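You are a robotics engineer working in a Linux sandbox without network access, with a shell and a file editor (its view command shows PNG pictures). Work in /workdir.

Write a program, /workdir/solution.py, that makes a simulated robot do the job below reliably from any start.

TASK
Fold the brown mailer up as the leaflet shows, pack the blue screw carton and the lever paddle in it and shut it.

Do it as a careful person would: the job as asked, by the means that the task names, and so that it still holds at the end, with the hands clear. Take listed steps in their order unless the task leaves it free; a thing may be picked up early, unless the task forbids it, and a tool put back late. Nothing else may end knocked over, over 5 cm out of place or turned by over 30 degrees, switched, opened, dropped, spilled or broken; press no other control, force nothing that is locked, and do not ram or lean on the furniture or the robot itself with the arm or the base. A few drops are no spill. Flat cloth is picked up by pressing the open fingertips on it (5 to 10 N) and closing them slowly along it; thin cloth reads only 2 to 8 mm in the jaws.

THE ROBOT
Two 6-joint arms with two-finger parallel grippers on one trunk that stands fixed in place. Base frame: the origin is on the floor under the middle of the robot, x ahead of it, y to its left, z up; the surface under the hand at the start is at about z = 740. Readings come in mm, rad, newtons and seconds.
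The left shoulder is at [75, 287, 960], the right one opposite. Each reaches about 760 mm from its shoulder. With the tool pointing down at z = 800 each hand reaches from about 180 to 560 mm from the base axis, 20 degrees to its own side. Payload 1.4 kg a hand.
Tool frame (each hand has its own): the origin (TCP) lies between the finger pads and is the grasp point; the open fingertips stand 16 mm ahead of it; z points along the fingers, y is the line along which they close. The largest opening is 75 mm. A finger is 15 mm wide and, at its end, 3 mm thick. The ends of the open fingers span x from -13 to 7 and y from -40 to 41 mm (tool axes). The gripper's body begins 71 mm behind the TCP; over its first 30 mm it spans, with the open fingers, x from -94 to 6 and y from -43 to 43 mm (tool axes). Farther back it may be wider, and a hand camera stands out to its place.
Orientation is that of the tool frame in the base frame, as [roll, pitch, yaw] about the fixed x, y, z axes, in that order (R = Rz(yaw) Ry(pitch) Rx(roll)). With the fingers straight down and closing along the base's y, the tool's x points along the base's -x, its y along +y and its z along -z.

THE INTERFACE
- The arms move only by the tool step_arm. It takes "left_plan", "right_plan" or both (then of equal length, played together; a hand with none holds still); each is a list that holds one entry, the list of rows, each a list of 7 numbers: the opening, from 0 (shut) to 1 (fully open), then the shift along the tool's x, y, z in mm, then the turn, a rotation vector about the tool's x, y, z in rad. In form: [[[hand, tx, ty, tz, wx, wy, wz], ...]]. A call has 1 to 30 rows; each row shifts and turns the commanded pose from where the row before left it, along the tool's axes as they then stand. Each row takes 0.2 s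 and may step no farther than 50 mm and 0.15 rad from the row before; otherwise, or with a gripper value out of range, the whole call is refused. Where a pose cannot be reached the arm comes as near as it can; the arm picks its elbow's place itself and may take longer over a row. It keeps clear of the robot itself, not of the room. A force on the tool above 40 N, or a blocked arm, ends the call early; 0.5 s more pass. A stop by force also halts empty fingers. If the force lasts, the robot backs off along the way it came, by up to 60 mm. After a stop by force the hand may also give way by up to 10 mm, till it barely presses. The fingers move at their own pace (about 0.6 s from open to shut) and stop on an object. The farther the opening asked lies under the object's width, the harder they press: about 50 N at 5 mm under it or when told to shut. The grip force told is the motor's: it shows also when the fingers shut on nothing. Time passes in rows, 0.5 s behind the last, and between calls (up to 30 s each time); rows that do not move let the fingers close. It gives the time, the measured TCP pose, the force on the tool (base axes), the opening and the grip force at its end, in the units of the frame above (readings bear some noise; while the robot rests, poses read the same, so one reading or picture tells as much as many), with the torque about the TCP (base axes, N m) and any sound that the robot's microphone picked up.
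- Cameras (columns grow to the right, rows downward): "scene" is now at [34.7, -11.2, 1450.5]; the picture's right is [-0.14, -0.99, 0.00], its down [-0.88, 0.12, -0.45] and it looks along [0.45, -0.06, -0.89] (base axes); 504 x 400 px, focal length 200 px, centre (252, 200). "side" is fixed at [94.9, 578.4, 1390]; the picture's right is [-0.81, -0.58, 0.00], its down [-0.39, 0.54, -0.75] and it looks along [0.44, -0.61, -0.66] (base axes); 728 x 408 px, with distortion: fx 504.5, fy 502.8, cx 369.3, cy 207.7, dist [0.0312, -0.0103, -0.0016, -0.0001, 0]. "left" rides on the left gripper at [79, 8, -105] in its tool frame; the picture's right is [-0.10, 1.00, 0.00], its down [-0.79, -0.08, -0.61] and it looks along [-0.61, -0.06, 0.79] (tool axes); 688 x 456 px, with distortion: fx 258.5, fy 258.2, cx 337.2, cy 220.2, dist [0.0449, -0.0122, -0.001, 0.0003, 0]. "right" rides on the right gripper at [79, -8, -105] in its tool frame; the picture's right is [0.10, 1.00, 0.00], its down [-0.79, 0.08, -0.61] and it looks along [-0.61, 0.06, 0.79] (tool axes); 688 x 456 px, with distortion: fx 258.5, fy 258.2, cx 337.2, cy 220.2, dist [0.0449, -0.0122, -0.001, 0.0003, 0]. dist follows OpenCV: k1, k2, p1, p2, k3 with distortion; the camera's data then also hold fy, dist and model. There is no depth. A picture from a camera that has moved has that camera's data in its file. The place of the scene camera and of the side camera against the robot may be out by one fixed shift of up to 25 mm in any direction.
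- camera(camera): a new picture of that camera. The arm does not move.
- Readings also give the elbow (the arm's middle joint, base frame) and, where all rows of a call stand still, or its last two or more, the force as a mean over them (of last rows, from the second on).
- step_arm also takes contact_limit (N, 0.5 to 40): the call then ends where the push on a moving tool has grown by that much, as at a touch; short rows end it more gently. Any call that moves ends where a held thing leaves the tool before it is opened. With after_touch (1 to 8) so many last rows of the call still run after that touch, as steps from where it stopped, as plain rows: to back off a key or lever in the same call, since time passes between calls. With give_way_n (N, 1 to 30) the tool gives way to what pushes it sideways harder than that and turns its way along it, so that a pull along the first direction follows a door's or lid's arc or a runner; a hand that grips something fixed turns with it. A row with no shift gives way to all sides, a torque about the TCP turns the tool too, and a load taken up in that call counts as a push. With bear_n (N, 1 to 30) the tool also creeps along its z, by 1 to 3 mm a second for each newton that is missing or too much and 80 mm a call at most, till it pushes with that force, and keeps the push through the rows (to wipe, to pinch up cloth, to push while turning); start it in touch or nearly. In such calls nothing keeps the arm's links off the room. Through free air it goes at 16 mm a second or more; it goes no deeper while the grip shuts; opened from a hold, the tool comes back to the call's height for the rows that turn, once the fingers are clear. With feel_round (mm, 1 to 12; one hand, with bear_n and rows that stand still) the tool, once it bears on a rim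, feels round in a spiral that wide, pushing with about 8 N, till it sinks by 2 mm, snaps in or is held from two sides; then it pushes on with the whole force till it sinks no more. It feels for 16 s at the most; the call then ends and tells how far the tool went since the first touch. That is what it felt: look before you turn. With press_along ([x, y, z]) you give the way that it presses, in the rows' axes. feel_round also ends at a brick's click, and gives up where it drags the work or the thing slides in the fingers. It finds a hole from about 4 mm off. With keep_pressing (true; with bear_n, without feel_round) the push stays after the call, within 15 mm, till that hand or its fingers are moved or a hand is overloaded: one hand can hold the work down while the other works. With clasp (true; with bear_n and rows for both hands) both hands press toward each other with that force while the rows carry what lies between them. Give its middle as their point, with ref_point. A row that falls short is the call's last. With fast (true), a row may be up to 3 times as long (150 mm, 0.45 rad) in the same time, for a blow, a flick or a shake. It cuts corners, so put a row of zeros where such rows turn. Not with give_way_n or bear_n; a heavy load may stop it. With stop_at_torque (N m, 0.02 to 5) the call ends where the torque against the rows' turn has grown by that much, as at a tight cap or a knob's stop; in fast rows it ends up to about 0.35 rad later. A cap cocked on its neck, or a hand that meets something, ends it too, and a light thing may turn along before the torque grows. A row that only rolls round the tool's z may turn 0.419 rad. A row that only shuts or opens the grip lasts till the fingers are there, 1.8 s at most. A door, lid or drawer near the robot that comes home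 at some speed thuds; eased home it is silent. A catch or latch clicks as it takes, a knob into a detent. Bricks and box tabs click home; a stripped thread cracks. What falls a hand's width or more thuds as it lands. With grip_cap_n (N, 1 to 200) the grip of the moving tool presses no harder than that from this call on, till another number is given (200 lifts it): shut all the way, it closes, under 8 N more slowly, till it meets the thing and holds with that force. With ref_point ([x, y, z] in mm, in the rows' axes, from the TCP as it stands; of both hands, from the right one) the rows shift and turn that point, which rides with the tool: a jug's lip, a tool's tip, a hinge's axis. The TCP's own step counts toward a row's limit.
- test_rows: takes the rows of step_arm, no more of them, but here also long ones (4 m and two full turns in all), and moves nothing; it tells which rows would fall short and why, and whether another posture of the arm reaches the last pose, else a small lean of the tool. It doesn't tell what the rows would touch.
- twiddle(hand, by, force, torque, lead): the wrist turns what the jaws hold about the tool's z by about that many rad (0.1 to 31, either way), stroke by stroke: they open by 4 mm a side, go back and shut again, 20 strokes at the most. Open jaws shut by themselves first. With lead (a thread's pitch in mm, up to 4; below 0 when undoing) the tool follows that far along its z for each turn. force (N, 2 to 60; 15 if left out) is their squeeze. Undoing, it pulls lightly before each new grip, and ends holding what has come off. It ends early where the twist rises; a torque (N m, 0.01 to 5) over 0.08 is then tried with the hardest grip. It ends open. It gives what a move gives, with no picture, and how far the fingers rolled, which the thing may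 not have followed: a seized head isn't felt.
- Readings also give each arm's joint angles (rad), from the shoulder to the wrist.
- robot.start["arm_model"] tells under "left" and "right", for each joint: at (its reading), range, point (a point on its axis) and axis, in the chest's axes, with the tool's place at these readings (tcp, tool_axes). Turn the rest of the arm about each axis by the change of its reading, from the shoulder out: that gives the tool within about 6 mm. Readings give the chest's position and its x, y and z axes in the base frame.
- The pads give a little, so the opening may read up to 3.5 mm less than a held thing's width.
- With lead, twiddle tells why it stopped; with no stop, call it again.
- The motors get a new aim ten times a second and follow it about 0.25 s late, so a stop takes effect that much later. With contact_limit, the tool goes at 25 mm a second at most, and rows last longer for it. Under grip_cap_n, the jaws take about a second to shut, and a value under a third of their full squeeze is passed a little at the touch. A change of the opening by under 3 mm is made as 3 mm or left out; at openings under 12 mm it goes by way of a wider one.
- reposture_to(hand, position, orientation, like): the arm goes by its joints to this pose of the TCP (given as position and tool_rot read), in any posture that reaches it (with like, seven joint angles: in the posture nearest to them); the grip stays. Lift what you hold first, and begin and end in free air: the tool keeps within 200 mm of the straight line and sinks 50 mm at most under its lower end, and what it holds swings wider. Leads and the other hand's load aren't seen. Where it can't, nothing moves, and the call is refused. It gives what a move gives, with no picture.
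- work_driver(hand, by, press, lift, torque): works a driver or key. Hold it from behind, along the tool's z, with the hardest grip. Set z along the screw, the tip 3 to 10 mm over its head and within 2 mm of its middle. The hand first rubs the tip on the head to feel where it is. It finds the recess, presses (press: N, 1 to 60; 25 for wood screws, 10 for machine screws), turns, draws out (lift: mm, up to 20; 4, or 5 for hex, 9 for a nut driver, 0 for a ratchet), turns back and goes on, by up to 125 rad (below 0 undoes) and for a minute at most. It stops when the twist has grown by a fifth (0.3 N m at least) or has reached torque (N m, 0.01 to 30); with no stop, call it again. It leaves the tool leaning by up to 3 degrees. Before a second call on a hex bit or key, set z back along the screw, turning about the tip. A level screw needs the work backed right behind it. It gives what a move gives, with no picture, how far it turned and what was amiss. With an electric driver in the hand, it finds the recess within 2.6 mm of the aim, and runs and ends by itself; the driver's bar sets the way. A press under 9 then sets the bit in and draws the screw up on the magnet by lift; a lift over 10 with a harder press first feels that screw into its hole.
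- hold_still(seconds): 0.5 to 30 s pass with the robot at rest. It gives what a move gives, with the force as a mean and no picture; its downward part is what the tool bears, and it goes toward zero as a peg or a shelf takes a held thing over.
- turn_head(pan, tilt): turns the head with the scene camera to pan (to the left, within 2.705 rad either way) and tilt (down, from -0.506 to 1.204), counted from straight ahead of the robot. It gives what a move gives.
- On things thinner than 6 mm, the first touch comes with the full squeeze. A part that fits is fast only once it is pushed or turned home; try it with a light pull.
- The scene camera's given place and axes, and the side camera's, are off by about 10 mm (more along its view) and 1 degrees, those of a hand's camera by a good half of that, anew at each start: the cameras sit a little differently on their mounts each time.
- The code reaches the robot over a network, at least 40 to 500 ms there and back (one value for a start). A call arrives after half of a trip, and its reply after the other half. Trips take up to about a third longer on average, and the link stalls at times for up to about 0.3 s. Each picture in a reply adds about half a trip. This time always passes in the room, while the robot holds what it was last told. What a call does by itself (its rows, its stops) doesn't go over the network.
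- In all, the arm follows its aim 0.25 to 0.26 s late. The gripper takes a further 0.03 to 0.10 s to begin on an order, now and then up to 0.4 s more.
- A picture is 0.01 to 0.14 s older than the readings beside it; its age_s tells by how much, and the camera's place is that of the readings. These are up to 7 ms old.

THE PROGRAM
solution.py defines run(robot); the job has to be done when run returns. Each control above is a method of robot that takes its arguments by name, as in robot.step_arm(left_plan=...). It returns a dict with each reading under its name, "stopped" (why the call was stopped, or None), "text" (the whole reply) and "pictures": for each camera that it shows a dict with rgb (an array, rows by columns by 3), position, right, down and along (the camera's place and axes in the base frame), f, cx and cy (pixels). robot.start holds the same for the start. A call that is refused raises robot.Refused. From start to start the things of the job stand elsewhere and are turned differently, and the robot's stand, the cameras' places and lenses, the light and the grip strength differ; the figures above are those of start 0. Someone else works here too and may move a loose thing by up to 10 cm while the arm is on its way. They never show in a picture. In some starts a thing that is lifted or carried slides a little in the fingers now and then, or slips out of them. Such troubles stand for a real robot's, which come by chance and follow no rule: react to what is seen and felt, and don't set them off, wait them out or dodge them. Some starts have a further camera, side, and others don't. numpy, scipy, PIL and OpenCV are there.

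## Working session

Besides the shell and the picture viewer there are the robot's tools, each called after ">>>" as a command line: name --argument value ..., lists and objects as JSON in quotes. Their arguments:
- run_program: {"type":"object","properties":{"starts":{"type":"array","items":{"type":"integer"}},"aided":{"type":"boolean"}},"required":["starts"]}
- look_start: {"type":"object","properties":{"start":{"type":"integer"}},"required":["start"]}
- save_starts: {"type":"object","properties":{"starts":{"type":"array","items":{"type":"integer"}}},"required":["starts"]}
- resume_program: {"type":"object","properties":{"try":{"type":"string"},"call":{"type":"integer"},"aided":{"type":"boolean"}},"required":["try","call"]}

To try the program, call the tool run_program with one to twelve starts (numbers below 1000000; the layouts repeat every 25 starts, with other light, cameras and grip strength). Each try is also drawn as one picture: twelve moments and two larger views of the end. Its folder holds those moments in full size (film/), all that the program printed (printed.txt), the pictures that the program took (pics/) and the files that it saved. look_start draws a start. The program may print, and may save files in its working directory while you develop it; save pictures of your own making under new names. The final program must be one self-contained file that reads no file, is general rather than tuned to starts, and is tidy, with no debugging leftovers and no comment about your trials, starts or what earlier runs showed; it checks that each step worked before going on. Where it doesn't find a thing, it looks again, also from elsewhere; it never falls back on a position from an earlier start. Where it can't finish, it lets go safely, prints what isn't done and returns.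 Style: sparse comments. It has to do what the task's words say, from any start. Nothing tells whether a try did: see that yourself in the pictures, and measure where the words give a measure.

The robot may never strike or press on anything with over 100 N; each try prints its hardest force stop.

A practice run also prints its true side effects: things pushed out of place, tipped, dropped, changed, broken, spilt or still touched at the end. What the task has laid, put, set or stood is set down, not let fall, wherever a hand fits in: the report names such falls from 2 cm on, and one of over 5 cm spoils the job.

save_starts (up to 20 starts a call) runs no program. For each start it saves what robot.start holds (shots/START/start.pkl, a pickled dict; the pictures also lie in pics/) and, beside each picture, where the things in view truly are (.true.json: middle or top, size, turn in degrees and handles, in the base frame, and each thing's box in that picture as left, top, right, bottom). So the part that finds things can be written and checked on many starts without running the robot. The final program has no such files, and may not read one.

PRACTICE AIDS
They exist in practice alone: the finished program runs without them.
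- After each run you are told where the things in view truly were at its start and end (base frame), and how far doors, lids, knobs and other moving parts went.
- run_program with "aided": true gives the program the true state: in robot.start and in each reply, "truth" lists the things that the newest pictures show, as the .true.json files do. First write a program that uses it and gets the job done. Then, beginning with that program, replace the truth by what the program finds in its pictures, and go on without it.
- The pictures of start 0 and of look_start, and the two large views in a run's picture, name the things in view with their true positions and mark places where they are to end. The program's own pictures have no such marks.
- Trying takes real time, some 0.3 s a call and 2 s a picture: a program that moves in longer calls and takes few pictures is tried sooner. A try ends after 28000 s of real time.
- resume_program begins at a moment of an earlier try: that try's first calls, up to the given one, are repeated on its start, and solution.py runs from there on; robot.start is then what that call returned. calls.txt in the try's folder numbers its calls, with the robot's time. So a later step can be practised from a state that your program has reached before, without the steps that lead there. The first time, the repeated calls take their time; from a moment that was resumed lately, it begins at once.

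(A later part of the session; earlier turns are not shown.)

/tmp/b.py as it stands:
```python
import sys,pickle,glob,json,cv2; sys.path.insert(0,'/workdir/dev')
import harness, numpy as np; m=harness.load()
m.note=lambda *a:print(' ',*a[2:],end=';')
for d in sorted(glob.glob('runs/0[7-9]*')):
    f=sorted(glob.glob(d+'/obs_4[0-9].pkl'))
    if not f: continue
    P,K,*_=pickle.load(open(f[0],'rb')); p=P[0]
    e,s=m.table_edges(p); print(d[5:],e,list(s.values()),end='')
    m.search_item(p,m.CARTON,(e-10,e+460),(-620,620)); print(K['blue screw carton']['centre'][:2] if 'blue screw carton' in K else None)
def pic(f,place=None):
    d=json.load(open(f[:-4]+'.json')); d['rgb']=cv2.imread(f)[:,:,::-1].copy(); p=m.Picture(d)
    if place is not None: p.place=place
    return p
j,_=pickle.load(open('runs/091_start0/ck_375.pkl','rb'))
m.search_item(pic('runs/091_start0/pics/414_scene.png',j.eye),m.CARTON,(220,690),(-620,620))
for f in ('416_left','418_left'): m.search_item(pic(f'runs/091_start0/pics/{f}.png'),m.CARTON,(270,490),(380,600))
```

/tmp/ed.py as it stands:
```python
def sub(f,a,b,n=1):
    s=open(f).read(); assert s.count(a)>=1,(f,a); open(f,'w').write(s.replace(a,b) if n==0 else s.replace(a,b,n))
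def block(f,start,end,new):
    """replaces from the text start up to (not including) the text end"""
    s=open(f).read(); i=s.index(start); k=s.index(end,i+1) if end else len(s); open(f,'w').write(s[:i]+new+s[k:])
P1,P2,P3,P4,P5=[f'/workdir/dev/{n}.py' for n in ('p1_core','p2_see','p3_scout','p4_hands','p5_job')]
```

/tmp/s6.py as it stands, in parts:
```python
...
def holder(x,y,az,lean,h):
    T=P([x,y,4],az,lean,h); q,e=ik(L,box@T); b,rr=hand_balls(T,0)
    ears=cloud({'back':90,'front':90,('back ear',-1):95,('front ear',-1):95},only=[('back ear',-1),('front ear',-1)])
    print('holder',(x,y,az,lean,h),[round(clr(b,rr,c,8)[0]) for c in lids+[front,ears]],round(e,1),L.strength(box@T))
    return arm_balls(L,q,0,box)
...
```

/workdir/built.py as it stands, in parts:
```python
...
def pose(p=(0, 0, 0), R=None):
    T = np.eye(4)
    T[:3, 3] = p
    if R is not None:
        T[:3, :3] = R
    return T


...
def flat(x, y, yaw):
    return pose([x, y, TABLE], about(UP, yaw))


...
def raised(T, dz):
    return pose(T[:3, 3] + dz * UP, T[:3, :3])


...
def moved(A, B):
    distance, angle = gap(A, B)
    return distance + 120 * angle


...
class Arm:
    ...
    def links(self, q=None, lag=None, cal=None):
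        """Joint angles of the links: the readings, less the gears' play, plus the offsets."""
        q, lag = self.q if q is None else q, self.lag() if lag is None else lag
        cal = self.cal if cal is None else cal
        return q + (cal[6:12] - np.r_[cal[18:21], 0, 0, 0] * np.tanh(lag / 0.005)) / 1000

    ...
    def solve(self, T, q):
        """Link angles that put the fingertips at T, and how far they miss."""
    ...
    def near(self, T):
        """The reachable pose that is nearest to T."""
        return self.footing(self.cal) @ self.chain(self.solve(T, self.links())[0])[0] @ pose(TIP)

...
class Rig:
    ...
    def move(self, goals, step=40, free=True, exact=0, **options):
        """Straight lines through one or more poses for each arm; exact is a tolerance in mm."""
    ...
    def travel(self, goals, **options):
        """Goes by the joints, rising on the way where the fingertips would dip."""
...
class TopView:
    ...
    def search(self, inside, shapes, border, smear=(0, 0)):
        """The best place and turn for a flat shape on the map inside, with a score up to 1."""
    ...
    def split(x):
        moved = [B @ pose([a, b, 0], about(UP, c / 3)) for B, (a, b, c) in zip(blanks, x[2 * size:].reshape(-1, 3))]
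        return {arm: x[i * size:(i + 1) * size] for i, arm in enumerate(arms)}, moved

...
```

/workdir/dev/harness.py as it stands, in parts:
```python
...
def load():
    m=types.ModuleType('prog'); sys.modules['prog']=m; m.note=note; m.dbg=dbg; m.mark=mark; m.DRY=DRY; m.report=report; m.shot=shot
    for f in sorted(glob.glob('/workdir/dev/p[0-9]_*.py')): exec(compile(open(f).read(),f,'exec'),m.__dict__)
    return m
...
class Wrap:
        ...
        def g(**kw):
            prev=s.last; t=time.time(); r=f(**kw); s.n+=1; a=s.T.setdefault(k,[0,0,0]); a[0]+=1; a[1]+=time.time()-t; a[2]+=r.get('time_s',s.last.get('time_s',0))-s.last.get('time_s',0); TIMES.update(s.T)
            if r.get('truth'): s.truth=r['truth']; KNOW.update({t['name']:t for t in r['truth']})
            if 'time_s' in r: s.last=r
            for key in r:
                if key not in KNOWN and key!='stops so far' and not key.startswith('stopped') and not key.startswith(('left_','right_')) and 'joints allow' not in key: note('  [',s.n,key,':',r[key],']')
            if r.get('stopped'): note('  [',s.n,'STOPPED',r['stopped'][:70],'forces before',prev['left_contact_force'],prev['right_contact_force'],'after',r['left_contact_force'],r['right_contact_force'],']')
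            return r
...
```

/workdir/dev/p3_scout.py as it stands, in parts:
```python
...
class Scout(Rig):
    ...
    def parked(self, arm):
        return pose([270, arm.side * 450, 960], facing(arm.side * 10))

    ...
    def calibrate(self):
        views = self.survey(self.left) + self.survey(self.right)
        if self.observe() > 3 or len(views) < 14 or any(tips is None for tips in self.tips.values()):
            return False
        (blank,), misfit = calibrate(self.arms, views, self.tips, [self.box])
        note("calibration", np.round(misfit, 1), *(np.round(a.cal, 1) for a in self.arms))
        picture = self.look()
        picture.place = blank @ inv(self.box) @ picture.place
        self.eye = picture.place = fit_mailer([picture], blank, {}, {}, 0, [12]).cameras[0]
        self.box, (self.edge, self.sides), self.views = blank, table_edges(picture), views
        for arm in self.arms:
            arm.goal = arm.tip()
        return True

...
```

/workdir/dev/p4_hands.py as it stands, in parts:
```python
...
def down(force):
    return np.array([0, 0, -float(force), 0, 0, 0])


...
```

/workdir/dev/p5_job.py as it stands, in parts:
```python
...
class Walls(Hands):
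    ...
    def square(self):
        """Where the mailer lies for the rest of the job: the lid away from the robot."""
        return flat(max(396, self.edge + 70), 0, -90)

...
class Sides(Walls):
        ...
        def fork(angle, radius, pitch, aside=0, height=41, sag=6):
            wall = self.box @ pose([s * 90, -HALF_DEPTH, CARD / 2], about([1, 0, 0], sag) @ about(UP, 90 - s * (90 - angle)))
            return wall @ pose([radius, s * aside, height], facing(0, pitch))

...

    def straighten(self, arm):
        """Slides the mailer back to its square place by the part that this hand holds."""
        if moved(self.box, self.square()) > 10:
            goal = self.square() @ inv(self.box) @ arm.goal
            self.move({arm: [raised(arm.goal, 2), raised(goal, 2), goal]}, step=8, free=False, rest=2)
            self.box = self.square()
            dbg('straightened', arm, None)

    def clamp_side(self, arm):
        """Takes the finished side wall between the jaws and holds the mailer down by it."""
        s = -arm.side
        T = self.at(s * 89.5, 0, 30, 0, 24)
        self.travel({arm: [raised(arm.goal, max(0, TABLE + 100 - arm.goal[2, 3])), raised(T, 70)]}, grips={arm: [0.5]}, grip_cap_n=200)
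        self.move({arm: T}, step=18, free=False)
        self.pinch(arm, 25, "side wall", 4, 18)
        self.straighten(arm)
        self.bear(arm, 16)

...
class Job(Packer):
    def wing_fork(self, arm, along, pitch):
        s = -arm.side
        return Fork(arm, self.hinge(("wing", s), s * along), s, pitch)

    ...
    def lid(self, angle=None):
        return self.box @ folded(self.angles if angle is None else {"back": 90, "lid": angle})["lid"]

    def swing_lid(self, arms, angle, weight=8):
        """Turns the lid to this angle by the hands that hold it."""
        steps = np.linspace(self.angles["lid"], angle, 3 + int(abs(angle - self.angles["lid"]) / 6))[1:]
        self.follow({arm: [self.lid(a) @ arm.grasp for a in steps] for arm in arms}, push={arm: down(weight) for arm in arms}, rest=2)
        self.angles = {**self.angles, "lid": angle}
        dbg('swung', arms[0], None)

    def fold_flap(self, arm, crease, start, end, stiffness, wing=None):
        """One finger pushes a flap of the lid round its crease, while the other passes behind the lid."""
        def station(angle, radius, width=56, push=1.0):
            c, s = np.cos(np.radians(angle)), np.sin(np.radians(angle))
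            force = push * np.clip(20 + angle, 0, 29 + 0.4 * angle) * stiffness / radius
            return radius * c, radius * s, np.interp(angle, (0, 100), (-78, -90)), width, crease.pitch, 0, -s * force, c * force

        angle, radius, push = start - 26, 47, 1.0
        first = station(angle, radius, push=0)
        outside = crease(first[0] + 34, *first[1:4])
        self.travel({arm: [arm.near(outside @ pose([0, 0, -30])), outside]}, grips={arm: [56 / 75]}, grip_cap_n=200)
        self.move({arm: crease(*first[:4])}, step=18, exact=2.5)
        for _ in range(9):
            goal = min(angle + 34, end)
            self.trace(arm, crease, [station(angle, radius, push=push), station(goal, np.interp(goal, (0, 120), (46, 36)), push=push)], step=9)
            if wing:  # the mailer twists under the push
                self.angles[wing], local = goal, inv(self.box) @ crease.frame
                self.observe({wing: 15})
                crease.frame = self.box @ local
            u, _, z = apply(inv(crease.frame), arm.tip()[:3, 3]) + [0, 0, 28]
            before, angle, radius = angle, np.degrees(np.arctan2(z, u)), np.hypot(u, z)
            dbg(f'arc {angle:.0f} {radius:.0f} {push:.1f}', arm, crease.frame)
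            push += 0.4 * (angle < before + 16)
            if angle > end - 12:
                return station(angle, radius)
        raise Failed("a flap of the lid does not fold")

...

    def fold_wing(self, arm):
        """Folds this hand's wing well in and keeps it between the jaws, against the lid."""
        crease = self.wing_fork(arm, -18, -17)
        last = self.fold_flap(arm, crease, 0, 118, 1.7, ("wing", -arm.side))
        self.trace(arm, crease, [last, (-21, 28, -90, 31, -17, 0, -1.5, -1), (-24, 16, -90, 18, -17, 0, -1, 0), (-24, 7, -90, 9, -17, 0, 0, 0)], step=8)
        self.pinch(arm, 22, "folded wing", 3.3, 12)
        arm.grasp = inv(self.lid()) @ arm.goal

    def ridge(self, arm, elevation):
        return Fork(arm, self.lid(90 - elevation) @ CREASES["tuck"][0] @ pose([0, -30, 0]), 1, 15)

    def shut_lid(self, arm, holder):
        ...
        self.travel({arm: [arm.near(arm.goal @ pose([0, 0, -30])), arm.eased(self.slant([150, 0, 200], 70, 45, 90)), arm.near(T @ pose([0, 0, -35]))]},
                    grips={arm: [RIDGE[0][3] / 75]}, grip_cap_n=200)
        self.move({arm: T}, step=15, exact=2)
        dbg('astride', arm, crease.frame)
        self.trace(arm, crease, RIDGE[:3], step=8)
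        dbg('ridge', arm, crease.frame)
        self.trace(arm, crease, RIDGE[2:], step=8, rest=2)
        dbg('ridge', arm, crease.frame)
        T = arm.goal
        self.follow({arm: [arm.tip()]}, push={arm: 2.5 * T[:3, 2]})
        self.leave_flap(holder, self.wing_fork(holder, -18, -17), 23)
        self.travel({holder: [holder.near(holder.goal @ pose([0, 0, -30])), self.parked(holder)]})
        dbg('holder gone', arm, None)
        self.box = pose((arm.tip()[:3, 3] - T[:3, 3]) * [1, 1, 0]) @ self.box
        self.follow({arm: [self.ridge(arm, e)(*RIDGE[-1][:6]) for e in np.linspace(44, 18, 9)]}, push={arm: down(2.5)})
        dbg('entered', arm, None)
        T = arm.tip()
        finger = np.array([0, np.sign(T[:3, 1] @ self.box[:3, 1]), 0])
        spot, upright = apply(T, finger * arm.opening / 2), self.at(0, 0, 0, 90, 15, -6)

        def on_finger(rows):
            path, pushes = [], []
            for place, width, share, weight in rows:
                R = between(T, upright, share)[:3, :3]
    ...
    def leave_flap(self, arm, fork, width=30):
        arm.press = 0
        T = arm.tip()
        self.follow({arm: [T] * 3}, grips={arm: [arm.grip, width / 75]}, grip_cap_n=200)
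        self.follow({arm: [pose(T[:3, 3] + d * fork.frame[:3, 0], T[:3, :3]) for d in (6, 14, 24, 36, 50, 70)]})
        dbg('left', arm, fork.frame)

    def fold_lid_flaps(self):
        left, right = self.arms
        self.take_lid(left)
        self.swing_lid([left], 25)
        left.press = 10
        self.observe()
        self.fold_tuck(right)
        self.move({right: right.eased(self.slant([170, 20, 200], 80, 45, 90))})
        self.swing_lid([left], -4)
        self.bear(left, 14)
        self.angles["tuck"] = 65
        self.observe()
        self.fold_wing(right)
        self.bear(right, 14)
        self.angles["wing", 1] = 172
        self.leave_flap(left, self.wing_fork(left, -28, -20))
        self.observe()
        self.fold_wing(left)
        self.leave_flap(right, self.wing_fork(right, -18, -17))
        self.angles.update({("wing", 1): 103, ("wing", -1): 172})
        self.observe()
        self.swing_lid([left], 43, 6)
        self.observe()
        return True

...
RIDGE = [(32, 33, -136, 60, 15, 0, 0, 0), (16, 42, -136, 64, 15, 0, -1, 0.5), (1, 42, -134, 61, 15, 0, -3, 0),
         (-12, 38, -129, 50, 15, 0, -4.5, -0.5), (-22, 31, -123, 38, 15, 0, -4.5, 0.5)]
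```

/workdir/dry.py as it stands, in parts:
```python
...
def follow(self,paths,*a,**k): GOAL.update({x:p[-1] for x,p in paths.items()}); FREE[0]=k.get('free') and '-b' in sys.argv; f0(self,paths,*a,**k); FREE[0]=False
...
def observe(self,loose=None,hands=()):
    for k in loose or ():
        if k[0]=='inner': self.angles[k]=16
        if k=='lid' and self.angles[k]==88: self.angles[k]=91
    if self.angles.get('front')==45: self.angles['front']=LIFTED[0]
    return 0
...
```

```bash
cd /workdir/dev; cat ed.py; python - <<'E'
from ed import *
sub(P5,'''            if angle > end - 12:
                return station''','''            if goal == end and angle > end - 12:
                return station''')
sub(P5,'''    def fold_wing(self, arm):''','''    def fold_wing(self, arm, along):''')
sub(P5,'''crease = self.wing_fork(arm, -18, -17)
        last''','''crease = self.wing_fork(arm, along, -17)
        last''')
sub(P5,'self.fold_wing(right)','self.fold_wing(right, -18)')
sub(P5,'self.fold_wing(left)','self.fold_wing(left, 4)')
block(P5,'''        T = arm.goal
        self.follow({arm: [arm.tip()]}, push={arm: 2.5''','''        dbg('entered', arm, None)''','''        elevations = np.linspace(44, 25, 7)
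        forks = [self.ridge(arm, e) for e in elevations]
        self.follow({arm: [fork(*RIDGE[-1][:6]) for fork in forks], holder: [self.lid(90 - e) @ holder.grasp for e in elevations]},
                    push={arm: [-4 * fork.frame[:3, 0] - 1.5 * UP for fork in forks], holder: -4 * UP})
        self.angles["lid"] = 65
        dbg('lowered', holder, None)
        self.leave_flap(holder, self.wing_fork(holder, 4, -17), 17)
        self.travel({holder: [holder.near(holder.goal @ pose([0, 0, -30])), self.parked(holder)]})
        dbg('holder gone', arm, None)
        self.follow({arm: [self.ridge(arm, e)(*RIDGE[-1][:6]) for e in (22, 20, 18)]}, push={arm: down(2.5)})
''')
E
grep -n "entered" -B12 -A3 p5_job.py | tail -22; cd ..; python dry.py -q 0 7 10 5 13 2>&1 | tail -30
```

```text
def sub(f,a,b,n=1):
    s=open(f).read(); assert s.count(a)>=1,(f,a); open(f,'w').write(s.replace(a,b) if n==0 else s.replace(a,b,n))
def block(f,start,end,new):
    """replaces from the text start up to (not including) the text end"""
    s=open(f).read(); i=s.index(start); k=s.index(end,i+1) if end else len(s); open(f,'w').write(s[:i]+new+s[k:])
P1,P2,P3,P4,P5=[f'/workdir/dev/{n}.py' for n in ('p1_core','p2_see','p3_scout','p4_hands','p5_job')]
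613-        self.trace(arm, crease, RIDGE[2:], step=8, rest=2)
614-        dbg('ridge', arm, crease.frame)
615-        elevations = np.linspace(44, 25, 7)
616-        forks = [self.ridge(arm, e) for e in elevations]
617-        self.follow({arm: [fork(*RIDGE[-1][:6]) for fork in forks], holder: [self.lid(90 - e) @ holder.grasp for e in elevations]},
618-                    push={arm: [-4 * fork.frame[:3, 0] - 1.5 * UP for fork in forks], holder: -4 * UP})
619-        self.angles["lid"] = 65
620-        dbg('lowered', holder, None)
621-        self.leave_flap(holder, self.wing_fork(holder, 4, -17), 17)
622-        self.travel({holder: [holder.near(holder.goal @ pose([0, 0, -30])), self.parked(holder)]})
623-        dbg('holder gone', arm, None)
624-        self.follow({arm: [self.ridge(arm, e)(*RIDGE[-1][:6]) for e in (22, 20, 18)]}, push={arm: down(2.5)})
625:        dbg('entered', arm, None)
626-        T = arm.tip()
627-        finger = np.array([0, np.sign(T[:3, 1] @ self.box[:3, 1]), 0])
628-        spot, upright = apply(T, finger * arm.opening / 2), self.at(0, 0, 0, 90, 15, -6)
layout 0 edge 242.0 [409.0, -14.0] 30.0
   front lift left 1 8 25 (32, 42, 40)
  !! Failed shut the lid Failed('the left hand cannot reach [390.  58. 837.]') close:692 shut_lid:617 follow:33 follow:344 aims:244
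layout 7 edge 245.0 [423.0, -167.0] 65.0
   front lift right 1 8 25 (32, 42, 40)
  !! Failed shut the lid Failed('the left hand cannot reach [390.  58. 837.]') close:692 shut_lid:617 follow:33 follow:344 aims:244
layout 10 edge 293.0 [544.0, -71.0] -134.0
   shove left [ 108. -121.    0.] [560.1 101.1 740. ] [395.3  52.9 740. ] [ 0.3 -0.1 -0.9] -> [468.5 -91.9] -104.9
   shove right [-144.   86.    0.] [ 599.1 -215.6  740. ] [ 525.8 -144.3  740. ] [ 0.5  0.1 -0.9] -> [393.9 -40.6] -97.3
   front lift right -1 0 25 (32, 42, 40)
  !! Failed shut the lid Failed('the left hand cannot reach [390.  58. 837.]') close:692 shut_lid:617 follow:33 follow:344 aims:244
layout 5 edge 194.0 [333.0, 52.0] 26.0
  !! clearance arms/platform [188.5 -11.3] 
  !! clearance arms/platform [130.9  -7.3] park:36
   front lift left 1 0 25 (32, 42, 40)
  !! clearance arms/platform [352.3  -9.7] turn_sideways:123 bring:110
  !! clearance arms/platform [181.3 -15. ] turn_sideways:123 bring:115
  !! clearance arms/platform [187.5  -5.8] turn_sideways:123 bring:117 let_go:60 unhand:57
  !! clearance arms/platform [168.5  -3.8] turn_sideways:123 bring:117 let_go:61 rise:32
  !! Failed shut the lid Failed('the left hand cannot reach [390.  58. 837.]') close:692 shut_lid:617 follow:33 follow:344 aims:244
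layout 13 edge 197.0 [447.0, -45.0] -55.0
  !! clearance arms/platform [520.   -0.5] clear_away:496 pick:448
  !! clearance arms/platform [521.3  -0.5] clear_away:496 pick:449 pinch:36
   front lift right -1 0 25 (32, 42, 40)
  !! Failed shut the lid Failed('the left hand cannot reach [390.  58. 837.]') close:692 shut_lid:617 follow:33 follow:344 aims:244
```

```bash
cd /workdir; cat > /tmp/sc.py <<'E'
import sys,pickle; sys.path.insert(0,'/workdir/dev')
import numpy as np, harness
m=harness.load()
class Dry: pass
r=Dry(); r.start=pickle.load(open('/workdir/shots/0/start.pkl','rb')); j=m.Job(r)
print(np.round(j.left.range,2).tolist())
for bx,by in((396,0),(405,0),(420,0),(396,-20),(420,-20)):
  j.box=m.flat(bx,by,-90)
  for pitch in (-30,-17,-5,8):
    out=[]
    arm=j.left; q=arm.links()
    for lid in (-4,10,20,30,43,50,55,60,65):
        j.angles={'back':90,'lid':lid}
        T=j.wing_fork(arm,4,pitch)(-24,7,-90,9)
        q,miss=arm.solve(T,q); out.append(f'{miss:.0f}')
        if lid in(-4,65): out.append(str(np.round(q,2).tolist()))
    print(bx,by,pitch,*out)
E
python /tmp/sc.py
```

```text
[[-2.58, 3.02], [-1.54, 2.06], [0.03, 3.05], [-1.54, 1.54], [0.03, 3.11], [-2.06, 2.06]]
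396 0 -30 0 [0.26, 0.57, 1.67, 0.54, 0.56, -1.07] 0 0 0 0 0 0 0 62 [0.47, 0.71, 2.8, -1.49, 0.97, -1.34]
396 0 -17 0 [0.2, 0.58, 1.83, 0.2, 0.34, -0.95] 0 0 0 0 0 0 23 70 [0.32, 0.8, 2.71, -1.49, 0.6, -1.33]
396 0 -5 0 [0.16, 0.65, 2.04, -0.61, 0.18, -0.44] 0 0 0 0 6 31 57 83 [0.23, 0.91, 2.59, -1.49, 0.31, -1.25]
396 0 8 170 [0.14, 1.05, 2.04, -1.49, 0.2, 0.81] 215 246 275 307 320 326 309 280 [0.17, 1.08, 2.58, -1.49, 0.08, -0.54]
405 0 -30 0 [0.25, 0.6, 1.62, 0.57, 0.56, -1.08] 0 0 0 0 0 0 0 48 [0.45, 0.71, 2.76, -1.49, 0.95, -1.34]
405 0 -17 0 [0.19, 0.61, 1.78, 0.23, 0.34, -0.96] 0 0 0 0 0 0 11 56 [0.31, 0.8, 2.67, -1.49, 0.59, -1.34]
405 0 -5 0 [0.16, 0.68, 2.0, -0.57, 0.17, -0.45] 0 0 0 0 0 21 45 71 [0.22, 0.91, 2.55, -1.49, 0.3, -1.26]
405 0 8 165 [0.13, 1.07, 1.99, -1.49, 0.2, 0.82] 209 241 270 304 317 323 303 274 [0.17, 1.09, 2.53, -1.49, 0.08, -0.52]
420 0 -30 0 [0.24, 0.66, 1.53, 0.62, 0.56, -1.1] 0 0 0 0 0 0 0 26 [0.43, 0.71, 2.7, -1.49, 0.93, -1.35]
420 0 -17 0 [0.19, 0.66, 1.69, 0.29, 0.34, -0.98] 0 0 0 0 0 0 0 35 [0.3, 0.8, 2.61, -1.49, 0.58, -1.34]
420 0 -5 0 [0.15, 0.71, 1.92, -0.51, 0.17, -0.47] 0 0 0 0 0 5 28 52 [0.21, 0.91, 2.48, -1.49, 0.29, -1.26]
420 0 8 155 [0.13, 1.1, 1.9, -1.49, 0.2, 0.84] 200 232 263 298 313 314 295 265 [0.16, 1.11, 2.44, -1.49, 0.08, -0.49]
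396 -20 -30 0 [0.3, 0.58, 1.67, 0.47, 0.58, -0.99] 0 0 0 0 0 0 0 53 [0.54, 0.71, 2.76, -1.49, 1.04, -1.31]
396 -20 -17 0 [0.25, 0.59, 1.85, 0.08, 0.37, -0.83] 0 0 0 0 0 0 26 71 [0.4, 0.81, 2.69, -1.49, 0.68, -1.31]
396 -20 -5 0 [0.21, 0.68, 2.04, -0.74, 0.22, -0.33] 0 0 0 0 14 37 62 87 [0.3, 0.91, 2.57, -1.49, 0.38, -1.23]
396 -20 8 138 [0.19, 1.03, 2.04, -1.49, 0.24, 0.67] 175 200 222 243 248 249 245 237 [0.23, 1.07, 2.52, -1.49, 0.12, -0.68]
420 -20 -30 0 [0.29, 0.67, 1.52, 0.55, 0.57, -1.02] 0 0 0 0 0 0 0 20 [0.5, 0.71, 2.66, -1.49, 0.99, -1.33]
420 -20 -17 0 [0.23, 0.66, 1.71, 0.17, 0.36, -0.86] 0 0 0 0 0 0 0 36 [0.36, 0.81, 2.58, -1.49, 0.64, -1.32]
420 -20 -5 0 [0.2, 0.73, 1.92, -0.65, 0.21, -0.35] 0 0 0 0 0 11 33 56 [0.28, 0.91, 2.46, -1.49, 0.36, -1.24]
420 -20 8 123 [0.18, 1.08, 1.89, -1.49, 0.23, 0.7] 160 186 209 231 237 237 233 223 [0.22, 1.1, 2.39, -1.49, 0.11, -0.62]
```

```bash
cd /workdir; sed -i 's/for bx,by in(.*/for bx,by in((430,0),(445,0),(460,0),(445,-20)):/; s/for pitch in (-30,-17,-5,8)/for pitch in (-22,-17)/; s/(-4,10,20,30,43,50,55,60,65)/(-4,20,43,55,60,65,68,72)/' /tmp/sc.py; python /tmp/sc.py
```

```text
[[-2.58, 3.02], [-1.54, 2.06], [0.03, 3.05], [-1.54, 1.54], [0.03, 3.11], [-2.06, 2.06]]
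430 0 -22 0 [0.2, 0.69, 1.56, 0.48, 0.42, -1.05] 0 0 0 0 19 [0.33, 0.76, 2.61, -1.49, 0.7, -1.36] 48 89
430 0 -17 0 [0.18, 0.7, 1.63, 0.33, 0.34, -0.99] 0 0 0 0 22 [0.29, 0.8, 2.56, -1.49, 0.57, -1.35] 47 81
445 0 -22 0 [0.2, 0.75, 1.46, 0.54, 0.42, -1.07] 0 0 0 0 1 [0.31, 0.76, 2.55, -1.49, 0.68, -1.36] 28 65
445 0 -17 0 [0.18, 0.75, 1.53, 0.39, 0.33, -1.0] 0 0 0 0 4 [0.27, 0.8, 2.5, -1.49, 0.55, -1.35] 27 59
460 0 -22 0 [0.19, 0.81, 1.35, 0.6, 0.41, -1.08] 0 0 0 0 0 [0.3, 0.77, 2.49, -1.43, 0.67, -1.37] 9 44
460 0 -17 0 [0.17, 0.8, 1.43, 0.45, 0.33, -1.02] 0 0 0 0 0 [0.26, 0.81, 2.44, -1.44, 0.54, -1.36] 9 39
445 -20 -22 0 [0.24, 0.75, 1.48, 0.44, 0.43, -0.98] 0 0 0 0 0 [0.38, 0.77, 2.52, -1.49, 0.74, -1.34] 26 62
445 -20 -17 0 [0.22, 0.75, 1.56, 0.27, 0.35, -0.89] 0 0 0 0 6 [0.33, 0.81, 2.48, -1.49, 0.62, -1.33] 28 58
```

```bash
cd /workdir/dev; python - <<'E'
from ed import *
block(P5,'''    def straighten(self, arm):''','''    def clamp_side''','''    def slide(self, arm, place):
        """Slides the mailer to this place by the part that the hand holds."""
        if moved(self.box, place) > 10:
            goal = place @ inv(self.box) @ arm.goal
            self.move({arm: [raised(arm.goal, 2), raised(goal, 2), goal]}, step=8, free=False, rest=2)
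            self.box = place
            dbg('slid', arm, None)

''')
sub(P5,'self.straighten(arm)','self.slide(arm, self.square())',0)
sub(P5,'''        self.observe()
        self.swing_lid([left], 43, 6)
''','''        self.observe()
        self.slide(left, flat(460, 0, -90))  # nearer, the wrist could not follow the lid down
        self.observe()
        self.swing_lid([left], 43, 6)
''')
sub(P5,'''        self.observe()
        self.slide(left, flat(460''','''        self.slide(left, flat(460''')
E
cd ..; python dry.py -q 0 7 10 2>&1 | tail -30; python dry.py -q -b 0 | tail
```

```text
layout 0 edge 242.0 [409.0, -14.0] 30.0
   front lift left 1 8 25 (32, 42, 40)
layout 7 edge 245.0 [423.0, -167.0] 65.0
   front lift right 1 8 25 (32, 42, 40)
layout 10 edge 293.0 [544.0, -71.0] -134.0
   shove left [ 108. -121.    0.] [560.1 101.1 740. ] [395.3  52.9 740. ] [ 0.3 -0.1 -0.9] -> [468.5 -91.9] -104.9
   shove right [-144.   86.    0.] [ 599.1 -215.6  740. ] [ 525.8 -144.3  740. ] [ 0.5  0.1 -0.9] -> [393.9 -40.6] -97.3
   front lift right -1 0 25 (32, 42, 40)
layout 0 edge 242.0 [409.0, -14.0] 30.0
   front lift left 1 8 25 (32, 42, 40)
  !! mailer (-3, ('wing', -1), 7) fold_lid_flaps:659 take_lid:542
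  !! mailer (4, 'tuck', 2) fold_lid_flaps:663 fold_tuck:589 fold_flap:571
  !! mailer (2, 'tuck', 0) fold_lid_flaps:664
  !! mailer (-6, ('wing', 1), 2) fold_lid_flaps:669 fold_wing:595 fold_flap:571
  !! mailer (-2, ('wing', -1), 1) fold_lid_flaps:674 fold_wing:595 fold_flap:571
  !! mailer (-7, 'lid', 1) close:693 shut_lid:609
```

```bash
cd /workdir; python b.py 94_11 10-11 165 | grep -v "^squeeze" | head -52
```

```text
== roll the right side call 218 t 446.2
#227 obs err [-0.5 -0. ] -0.4 moved [0.1 0.4] -0.0 share 75  | 
#236 stroke | box 1 0 0 | Rinner=8 | tip 18 3 15 off -12 3 -4 F -7 7 -26 o45 g0
#239 stroke | box 1 0 0 | Rinner=41 | tip 26 3 21 off -1 3 2 F -12 11 -28 o62 g12
#242 obs err [-0.5 -0.1] -0.4 moved [ 0.  -0.1] -0.1 share 74 Rinner:11/12 | Rinner=12 Rrim=-2
#244 obs err [-0.5 -0.2] -0.4 moved [-0.  -0.1] -0.0 share 75  | 
#251 stroke | box 0 0 0 | Rinner=44 | tip 27 4 18 off -3 4 -0 F -9 6 -27 o62 g8
#254 stroke | box 0 0 0 | Rinner=51 | tip 25 3 20 off -1 3 1 F -12 11 -28 o60 g11
#257 obs err [-0.4 -0.1] -0.4 moved [0.1 0.1] 0.0 share 75 Rinner:17/18 | Rinner=18
#261 pinched ear | box 3 -0 -1 |  | tip -87 42 40 off 3 1 -2 F -3 -3 -4 o2 g27
#262 righted | box 6 -9 3 | back=92 Lbe=84 | tip -87 13 31 off 3 -11 1 F -2 -4 -3 o2 g27
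#267 obs err [ 0.  -0.1] -0.8 moved [ 6.5 -8.7] 2.6 share 73 back:94/92 | 
#270 pinched ear | box -0 0 1 | Rfe=89 | tip 91 -34 32 off 1 -3 -4 F 3 2 -4 o3 g9
#271 righted | box -0 0 1 | front=92 | tip 90 -31 28 off 0 -7 -2 F -3 18 -4 o3 g9
#274 obs err [0.4 0.5] -0.5 moved [0.3 0.6] 0.3 share 55  | Rfe=82
#277 over | box -0 -1 1 | Rbe=90 Rfe=90 Rinner=81 Router=90 Rrim=14 | tip -19 22 62 off -6 -8 -4 F -5 14 -6 o50 g0
#278 in | box -0 -1 1 | Rinner=119 | tip -18 27 22 off -9 -6 1 F -4 14 -16 o67 g3
#279 press 12 0 0 66 200 | box -0 -1 1 |  | tip -17 26 20 off 1 -1 1 F -2 8 -21 o66 g2
#280 press 20 4 0 66 200 | box -0 -1 1 |  | tip -19 24 20 off -1 -1 2 F -4 3 -29 o67 g2
#281 press 23 11 0 66 200 | box -0 -1 1 | Rinner=106 Rrim=29 | tip -22 26 19 off -1 1 2 F -14 9 -30 o67 g4
#282 press 23 11 0 66 200 | box -0 -1 1 | Rinner=74 Rrim=66 | tip -25 26 18 off -1 0 1 F -15 9 -29 o67 g5
#283 press 20 5 4 50 200 | box -0 -1 1 | Rinner=79 | tip -18 24 16 off 8 -2 1 F -4 5 -29 o50 g2
#286 shut | box -5 -1 2 tilt 1 | back=83 Lbe=82 Rinner=111 Rrim=69 | tip -8 30 18 off -5 -1 -1 F 7 -6 7 o8 g59
#287 press 8 0 0 0 2 | box -4 -1 2 tilt 1 |  | tip -10 28 16 off -2 -2 1 F 2 3 -16 o9 g6
  [ 288 heard : click, click ]
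#288 press 16 2 2 0 2 | box -4 -1 2 tilt 1 | back=87 Rinner=100 Rrim=80 | tip -9 28 14 off 2 -1 0 F 1 3 -24 o9 g6
#289 press 23 5 3 0 2 | box -4 -1 2 tilt 1 | Rinner=98 Rrim=83 | tip -9 21 7 off 0 -6 -4 F 1 2 -30 o9 g6
#293 obs err [-1.1  0.6] 0.3 moved [ 3.3 -1.8] 2.8 share 57  | Lfe=81
END 10@581 83 96 90
== roll the left side call 293 t 581.1
#296 pinched side wall | box 2 0 -0 | front=88 | tip 93 -3 26 off 4 -3 -4 F 1 4 -4 o9 g34
#297 straightened | box 0 -2 1 |  | tip 90 -4 27 off 1 -4 -3 F -1 1 -5 o9 g34
#301 obs err [-1.1  0.4] -0.9 moved [-0.7 -1.8] -0.1 share 52  | 
#303 obs err [-0.4  0.1] -1.0 moved [ 0.7 -0.3] -0.2 share 75  | 
#312 stroke | box 0 -0 1 | Linner=32 Lrim=2 | tip 26 -2 22 off -4 -2 3 F -10 -6 -29 o67 g12
#315 stroke | box 0 -0 1 | Linner=45 | tip 27 -3 22 off -2 -3 2 F -14 -8 -28 o63 g8
#318 obs err [-0.5  0.2] -1.0 moved [-0.1  0.1] 0.0 share 76 Linner:13/17 | Linner=17
#321 over | box 1 -0 0 | Lbe=90 Lfe=90 Linner=71 Louter=90 Lrim=18 | tip -20 -29 67 off -7 1 1 F -11 -5 -4 o50 g1
#322 in | box 1 -0 0 | Lfe=87 Linner=104 Louter=65 Lrim=13 | tip -3 -28 17 off 6 5 -4 F -14 -10 -11 o66 g2
#323 press 12 0 0 66 200 | box 1 -0 0 | Lbe=88 | tip -1 -25 14 off 1 2 -0 F -7 -6 -21 o66 g1
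#324 press 20 4 0 66 200 | box 1 -0 0 |  | tip -2 -25 13 off -0 1 1 F -13 -7 -29 o66 g3
#325 press 23 11 0 66 200 | box 1 -0 0 | Lbe=92 Lfe=91 | tip -5 -25 13 off -0 -0 2 F -20 -8 -32 o66 g6
#326 press 23 11 0 66 200 | box 1 -0 0 | Lbe=95 Lfe=94 Linner=102 Lrim=15 | tip -6 -25 13 off 1 -0 3 F -20 -9 -33 o66 g6
#327 press 20 5 4 50 200 | box 1 -0 0 | back=88 | tip 1 -23 10 off 7 2 -1 F -6 -4 -29 o65 g58
#329 shut | box 1 2 0 | Lbe=87 Lfe=87 Louter=68 Lrim=9 | tip -7 -30 18 off -4 1 4 F -13 -14 -7 o64 g57
#330 press 8 0 0 0 2 | box 1 2 0 | Linner=104 Louter=66 Lrim=13 | tip -2 -29 14 off 5 1 -1 F -5 -5 -16 o64 g5
#331 press 16 2 2 0 2 | box 1 2 0 |  | tip 1 -28 13 off 3 1 1 F -3 -3 -25 o64 g5
#332 press 23 5 3 0 2 | box 1 2 0 |  | tip 4 -24 8 off 4 3 -2 F -4 -2 -30 o64 g6
#334 shut | box 1 2 -1 | Lrim=10 | tip -5 -30 16 off -2 1 6 F -13 -12 -10 o64 g58
#335 press 8 0 0 0 2 | box 1 2 -1 | Lrim=12 | tip -3 -29 14 off 2 2 -0 F -5 -6 -16 o64 g6
#336 press 16 2 2 0 2 | box 1 2 -1 |  | tip 1 -29 12 off 4 0 1 F -2 -1 -25 o64 g5
#337 press 23 5 3 0 2 | box 1 2 -1 |  | tip 3 -24 6 off 2 5 -3 F -3 -3 -30 o64 g5
```

```bash
cd /workdir; python b.py 94_8 11-11 165 | head -24; python b.py 94_7 2-2 165 | head -32; grep -h -A1 "^squeeze" runs/09[0-4]*/log.txt | grep -E "stroke" | grep inner | sed -E 's/.*(inner=[0-9]+).* o([0-9]+) g([0-9]+)/\1,\2/' | tr '\n' ' '
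```

```text
== roll the left side call 314 t 690.1
#317 pinched side wall | box 3 -1 0 |  | tip 90 -4 28 off 1 -4 -2 F -1 2 -5 o9 g33
#318 straightened | box 2 3 -0 tilt 1 |  | tip 90 1 30 off 0 1 -0 F -1 -1 -5 o9 g33
#322 obs err [-1.   1.1] 0.2 moved [0.7 3.5] -0.2 share 48  | 
#324 obs err [-0.6  1. ] 0.1 moved [ 0.4 -0.1] -0.1 share 76  | 
squeeze -2.5 66.5
#333 stroke | box 1 -1 -0 | Linner=31 | tip 25 -3 20 off -4 -3 1 F -9 -5 -28 o64 g10
squeeze -2.5 63.9
#336 stroke | box 1 -1 -0 | Linner=42 | tip 25 -3 22 off -3 -3 3 F -11 -6 -28 o62 g11
#339 obs err [-0.7  0.9] 0.1 moved [-0.1 -0.1] 0.0 share 76 Linner:8/13 | Linner=13 Lrim=-2
#341 obs err [-0.7  0.9] 0.1 moved [-0. -0.] -0.0 share 74  | 
squeeze -2.5 66.5
#350 stroke | box 1 -1 -0 | Linner=45 | tip 24 -3 21 off -5 -3 3 F -11 -8 -29 o64 g12
squeeze -2.5 68.6
#353 stroke | box 1 -1 -0 | Linner=85 Lrim=2 | tip 12 -3 14 off -18 -3 -6 F -7 -6 -25 o33 g0
#356 obs err [-0.7  0.9] 0.2 moved [ 0.1 -0. ] 0.1 share 73 Linner:44/43 | Linner=43
#359 over | box 1 -1 -0 | Linner=54 | tip -8 -14 48 off 5 16 -17 F -8 -10 -2 o50 g0
#360 in | box 1 -1 -0 |  | tip -6 -21 11 off 3 12 -10 F -7 -8 -9 o66 g0
#361 press 12 0 0 66 200 | box 1 -1 -0 | front=91 | tip -4 -21 9 off 2 0 0 F -4 -5 -19 o66 g0
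#362 press 20 4 0 66 200 | box 1 -1 -0 |  | tip -6 -20 7 off -1 1 1 F -8 -7 -28 o67 g4
#363 press 23 11 0 66 200 | box 1 -1 -0 | Lfe=125 | tip -25 -22 10 off -17 -2 5 F -13 -7 -28 o67 g4
#364 press 23 11 0 66 200 | box 1 -1 -0 | Lfe=137 | tip -29 -20 6 off -2 2 -1 F -17 -6 -29 o68 g6
#365 press 20 5 4 50 200 | box 1 -1 -0 | Lbe=114 Lfe=166 | tip -35 -19 0 off -6 1 -4 F 1 1 -21 o51 g0
#367 shut | box 2 -1 -0 | Lbe=89 Lfe=88 | tip -6 -38 9 off -3 -7 6 F 6 5 8 o2 g55
== lift the front wall call 65 t 115.8
#67 obs err [0. 0.] -0.0 moved [0. 0.] -0.0 share 84  | 
squeeze -2.5 69.6
#73 stroke | box 0 1 0 | front=35 | tip 26 1 20 off -3 1 -0 F -15 7 -28 o63 g9
squeeze -2.5 62.2
#76 stroke | box 0 1 0 | front=59 | tip 21 2 23 off -2 2 0 F -22 10 -29 o60 g6
squeeze -2.5 57.4
#79 stroke | box 0 1 0 | front=68 | tip 21 2 21 off -1 2 1 F -21 9 -29 o55 g11
#83 obs err [ 0.4 -0. ] 0.1 moved [0.8 1.3] 0.2 share 96 front:33/32 | front=32
== lift the front wall call 83 t 156.3
#85 obs err [ 0.3 -0.1] 0.1 moved [-0.1 -0.1] -0.0 share 81  | 
squeeze -2.5 55.0
#94 stroke | box 36 112 -2 tilt 15 | front=15 Louter=3 | tip -68 35 -4 off -88 35 -24 F -6 0 -27 o15 g0
squeeze -2.5 50.4
#97 stroke | box 34 126 -3 | front=34 | tip -73 31 13 off -92 31 -5 F -14 5 -34 o33 g12
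#101 obs err [-0.2 -0.2] -0.5 moved [-7.2 31. ] 2.4 share 96 front:22/22 | front=22
== lift the front wall call 101 t 193.8
#103 obs err [-0.3 -0.3] -0.6 moved [-0.1 -0.1] -0.0 share 78  | 
squeeze -2.5 57.3
#112 stroke | box 51 70 -20 tilt 12 | front=12 | tip -76 31 -2 off -98 31 -23 F -22 9 -27 o14 g0
squeeze -2.5 57.0
#115 stroke | box 37 124 -6 | front=32 | tip -86 33 13 off -108 33 -7 F -16 6 -31 o34 g14
#119 obs err [0.4 0.1] 0.1 moved [-14.7   3.7] -4.3 share 95 front:13/14 | front=14
== lift the front wall call 119 t 230.5
#121 obs err [0.3 0. ] 0.0 moved [-0.1 -0. ] -0.1 share 75  | 
squeeze -2.5 56.6
#130 stroke | box 8 -14 -16 |  | tip -61 19 5 off -85 19 -13 F -21 8 -24 o17 g0
squeeze -2.5 54.1
#133 stroke | box 5 105 3 tilt 5 | front=4 | tip -72 21 6 off -92 21 -15 F -22 9 -28 o13 g0
squeeze -2.5 51.0
#136 stroke | box 3 97 1 tilt 4 |  | tip -69 20 3 off -88 20 -16 F -18 7 -27 o0 g36
#140 obs err [0.6 0. ] 0.2 moved [-26.6   6.5] -2.9 share 92 front:13/14 | front=14
inner=28,68 inner=40,66 inner=29,68 inner=42,66 inner=28,68 inner=40,66 inner=29,67 inner=42,64 inner=28,67 inner=40,66 inner=28,67 inner=40,66 inner=29,67 inner=42,64 inner=31,67 inner=41,66 inner=28,67 inner=41,63 inner=29,67 inner=41,64 inner=29,68 inner=42,64 inner=8,45 inner=41,62 inner=44,62 inner=51,60 inner=32,67 inner=45,63 inner=28,68 inner=40,66 inner=31,66 inner=43,63 inner=25,67 inner=39,67 inner=31,64 inner=42,62 inner=45,64 inner=85,33 inner=26,68 inner=38,67 inner=28,67 inner=41,64 
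```

```bash
cd /workdir; for r in runs/0{85,86,87,88,89,90,91,94}*; do python - $r <<'E'
import sys,re
L=open(sys.argv[1]+'/log.txt').read().split('\n'); k=-1; o=[]
for l in L:
    if l.startswith('STEP'): k=float(l.split()[1])
    if k==2:
        if l.startswith('lift '): o.append('|P'+l.split()[1])
        if l.startswith('squeeze'): o.append('s'+l.split()[2][:2])
        m=re.search(r'stroke.*?front=(\d+).*off (\S+) \S+ (\S+) F (\S+) \S+ (\S+) o(\d+) g(\d+)',l)
        if m: o.append('[%s off%s o%s g%s]'%(m[1],m[2],m[6],m[7]))
        if l.startswith('END'): o.append('=>'+l.split()[-1])
if o: print(sys.argv[1][5:],*o[:14])
E
done; python b.py 94_9 3-3 150 | head; python b.py 94_9 6-6 150 | head -12
```

```text
086_start17 |P0 s69 [37 off-2 o68 g10] s67 [58 off0 o60 g7] s57 [94 off-9 o35 g0] =>47
086_start5 |P0 s73 [38 off-5 o70 g9] s69 [64 off-4 o63 g7] s61 [79 off-1 o51 g8] |P0 s63 [114 off-15 o20 g0] s59 [119 off-14 o13 g0] =>61
091_start0 |P8 s69 [36 off-4 o66 g8] s66 [59 off-2 o61 g7] s56 [72 off1 o53 g10] |P8 s61 [114 off-18 o20 g0] s62 =>60
091_start1 |P8 s68 [36 off-2 o66 g7] s65 [60 off0 o60 g8] s55 [73 off3 o53 g9] |P8 s63 [127 off-23 o2 g52] s63 [123 off-21 o3 g44] =>67
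091_start2 |P0 s69 [37 off-4 o67 g9] s67 [60 off-1 o61 g7] s56 [108 off-12 o20 g10] =>55
091_start4 |P0 s68 [37 off-3 o66 g9] s65 [61 off-0 o61 g8] s56 [105 off-7 o23 g8] =>52
094_start10 |P16 s69 [37 off-5 o67 g8] s66 [61 off-2 o61 g6] s58 [119 off-19 o9 g10] =>59
094_start11 |P8 s69 [36 off-2 o65 g7] s63 [60 off1 o60 g8] s57 [110 off-10 o20 g0] =>56
094_start6 |P0 s68 [36 off-1 o67 g8] s66 [59 off-0 o62 g8] s58 [72 off2 o54 g7] |P0 s60 [111 off-12 o20 g0] s52 [125 off-13 o3 g28] =>64
094_start7 |P0 s69 [35 off-3 o63 g9] s62 [59 off-2 o60 g6] s57 [68 off-1 o55 g11] |P0 s55 [15 off-88 o15 g0] s50 [34 off-92 o33 g12] |P8 s57
094_start8 |P8 s70 [37 off-4 o67 g8] s66 [61 off-2 o61 g7] s47 [110 off-14 o16 g10] =>56
094_start9 |P0 s71 [37 off-2 o69 g7] s69 [60 off-1 o63 g7] s60 [90 off-8 o39 g1] =>46
== turn the mailer sideways call 95 t 170.3
bring left 10 10 20 -1
#99 pinched front wall | box -1 43 -3 | front=57 | tip -33 -43 41 off -5 14 14 F -3 3 -6 o11 g27
FAILED turn the mailer sideways the jaws missed the front wall
#105 obs err [-0.1  0.2] 0.0 moved [-1.  42.8] -2.5 share 91 front:47/46 | front=46
== turn the mailer sideways call 105 t 194.2
bring left 11 11 20 -1
  [ 108 STOP row 8 (left hand): HELD; the comman forces before [1.1, 0.3, 3.6] [5.6, -4.2, 3.4] after [-0.3, 0.3, -0.8] [0.6, 0.1, 0.1] ]
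#110 pinched front wall | box -2 29 -1 | front=84 | tip -33 -33 45 off -5 23 17 F -6 4 -5 o3 g52
#115 obs err [-0.8  0.9] -0.0 moved [-1.9  6.7] -1.4 share 88 front:47/46 | front=46
== raise the front wall call 150 t 286.1
#162 flatten [146.  54.] | box 1 0 0 | front=146 Lfe=-25 Rfe=-25 | tip -45 -38 30 off -1 0 -3 F -9 -4 -14 o0 g40
#163 flatten [153.  54.] | box 1 0 0 | front=151 Lfe=-41 Rfe=-41 | tip -48 -37 25 off -3 0 -5 F -9 1 -18 o0 g40
#164 flatten [159.  53.] | box 1 0 0 | front=157 Lfe=-60 Rfe=-65 | tip -50 -38 19 off -2 -0 -6 F -8 0 -20 o0 g40
#165 flatten [160.  53.] | box 1 0 0 |  | tip -50 -38 18 off 0 -0 -1 F -8 0 -23 o0 g39
#166 flatten [160.  53.] | box 1 0 0 |  | tip -50 -38 18 off -0 0 -0 F -8 0 -23 o0 g40
#171 obs err [-1.3 -0. ] -0.1 moved [-0.   0.1] -0.0 share 80 front:92/91 back:82/82 lid:-22/-21 Rfe:-35/-35 Lfe:-32/-32 | front=91 Lfe=-32 Rfe=-35
END 6@327 91 82
```

```bash
cd /workdir; grep -n "^def \|^class " dev/p2_see.py; sed -n '/^def overlap/,/^class TopView/p;/^def scan_mailer/,/^class TopView/p' dev/p2_see.py | head -70; sed -n '/^def search_blank/,/^def table_edges/p' dev/p2_see.py; python b.py 94_7 2-2 165 | tail -8
```

```text
9:def mirrored(half):
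13:def panel_table():
39:def crease(name):
48:def folded(angles):
59:def lineage(name):
63:def edge_samples():
73:def flat_map():
87:def placed(box, angles):
91:def first_hit(places, eye, rays):
103:def silhouette(places, eye):
117:def find_edges(picture, camera, points, out, reach):
138:def fit_mailer(pictures, box, angles, loose, shift, wobble, reaches=(20, 12, 8, 5, 4, 4)):
178:def overlap(pictures, box, angles):
192:def scan_mailer(pictures, box, angles, loose, shift):
207:class TopView:
241:def search_blank(picture):
247:def table_edges(picture):
255:def blue_and_white(view):
262:def dark(view):
272:def search_item(picture, item, x, y):
281:def fingertip_pixels(pictures):
298:def calibrate(arms, views, tips, blanks):
def overlap(pictures, box, angles):
    """How much card, less how much table, the mailer would cover in the pictures (cm²)."""
    corners = [apply(T, shape) for T, shape in zip(placed(box, angles), OUTLINES)]
    ends, total = np.cumsum([len(c) for c in corners])[:-1], 0
    for picture in pictures:
        kinds, zoom = picture.kinds()
        mask = np.zeros(kinds.shape, np.uint8)
        pixels = np.clip((picture.project(np.concatenate(corners)) + 0.5) * zoom - 0.5, -2000, 2000)
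        for shape in np.split(np.round(pixels * 16).astype(np.int32), ends):
            cv2.fillPoly(mask, [shape], 1, shift=4)
        total += kinds[mask > 0].sum() * (np.linalg.norm(picture.place[:3, 3] - box[:3, 3]) / picture.focal[0] / zoom) ** 2 / 100
    return total


def scan_mailer(pictures, box, angles, loose, shift):
def scan_mailer(pictures, box, angles, loose, shift):
    """A coarse search, one number at a time, for where the mailer's shape covers the most card."""
    """A coarse search, one number at a time, for where the mailer's shape covers the most card."""
    spread = np.array([shift, shift, shift / 2, *loose.values()], float)
    spread = np.array([shift, shift, shift / 2, *loose.values()], float)


    def state(x):
    def state(x):
        return box @ pose([x[0], x[1], 0], about(UP, x[2])), {**angles, **{n: angles.get(n, 0) + d for n, d in zip(loose, x[3:])}}
        return box @ pose([x[0], x[1], 0], about(UP, x[2])), {**angles, **{n: angles.get(n, 0) + d for n, d in zip(loose, x[3:])}}


    x = np.zeros(len(spread))
    x = np.zeros(len(spread))
    for width in (3, 2, 1):
    for width in (3, 2, 1):
        for k in np.argsort(-spread, kind="stable")[:(spread >= 4).sum()]:
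        for k in np.argsort(-spread, kind="stable")[:(spread >= 4).sum()]:
            tries = [x + d * spread[k] * np.eye(len(x))[k] for d in np.linspace(-width, width, 15)]
            tries = [x + d * spread[k] * np.eye(len(x))[k] for d in np.linspace(-width, width, 15)]
            x = max(tries, key=lambda t: overlap(pictures, *state(t)) - ((t / spread) ** 2).sum())
            x = max(tries, key=lambda t: overlap(pictures, *state(t)) - ((t / spread) ** 2).sum())
    return state(x)
    return state(x)




class TopView:
class TopView:
def search_blank(picture):
    view = TopView(picture, TABLE, (50, 1000), (-750, 750), 6)
    score, place = view.search(view.tone > -0.25, OUTLINES, 18)
    return place if score > 0.6 else None


def table_edges(picture):
    note('STEP',k); j.ensure(*step)
                    ~~~~~~~~^^^^^^^
  File "/workdir/dev/p5_job.py", line 716, in ensure
    raise Failed(f"could not {what}")
prog.Failed: could not lift the front wall

== end call 161 t 324.2
```

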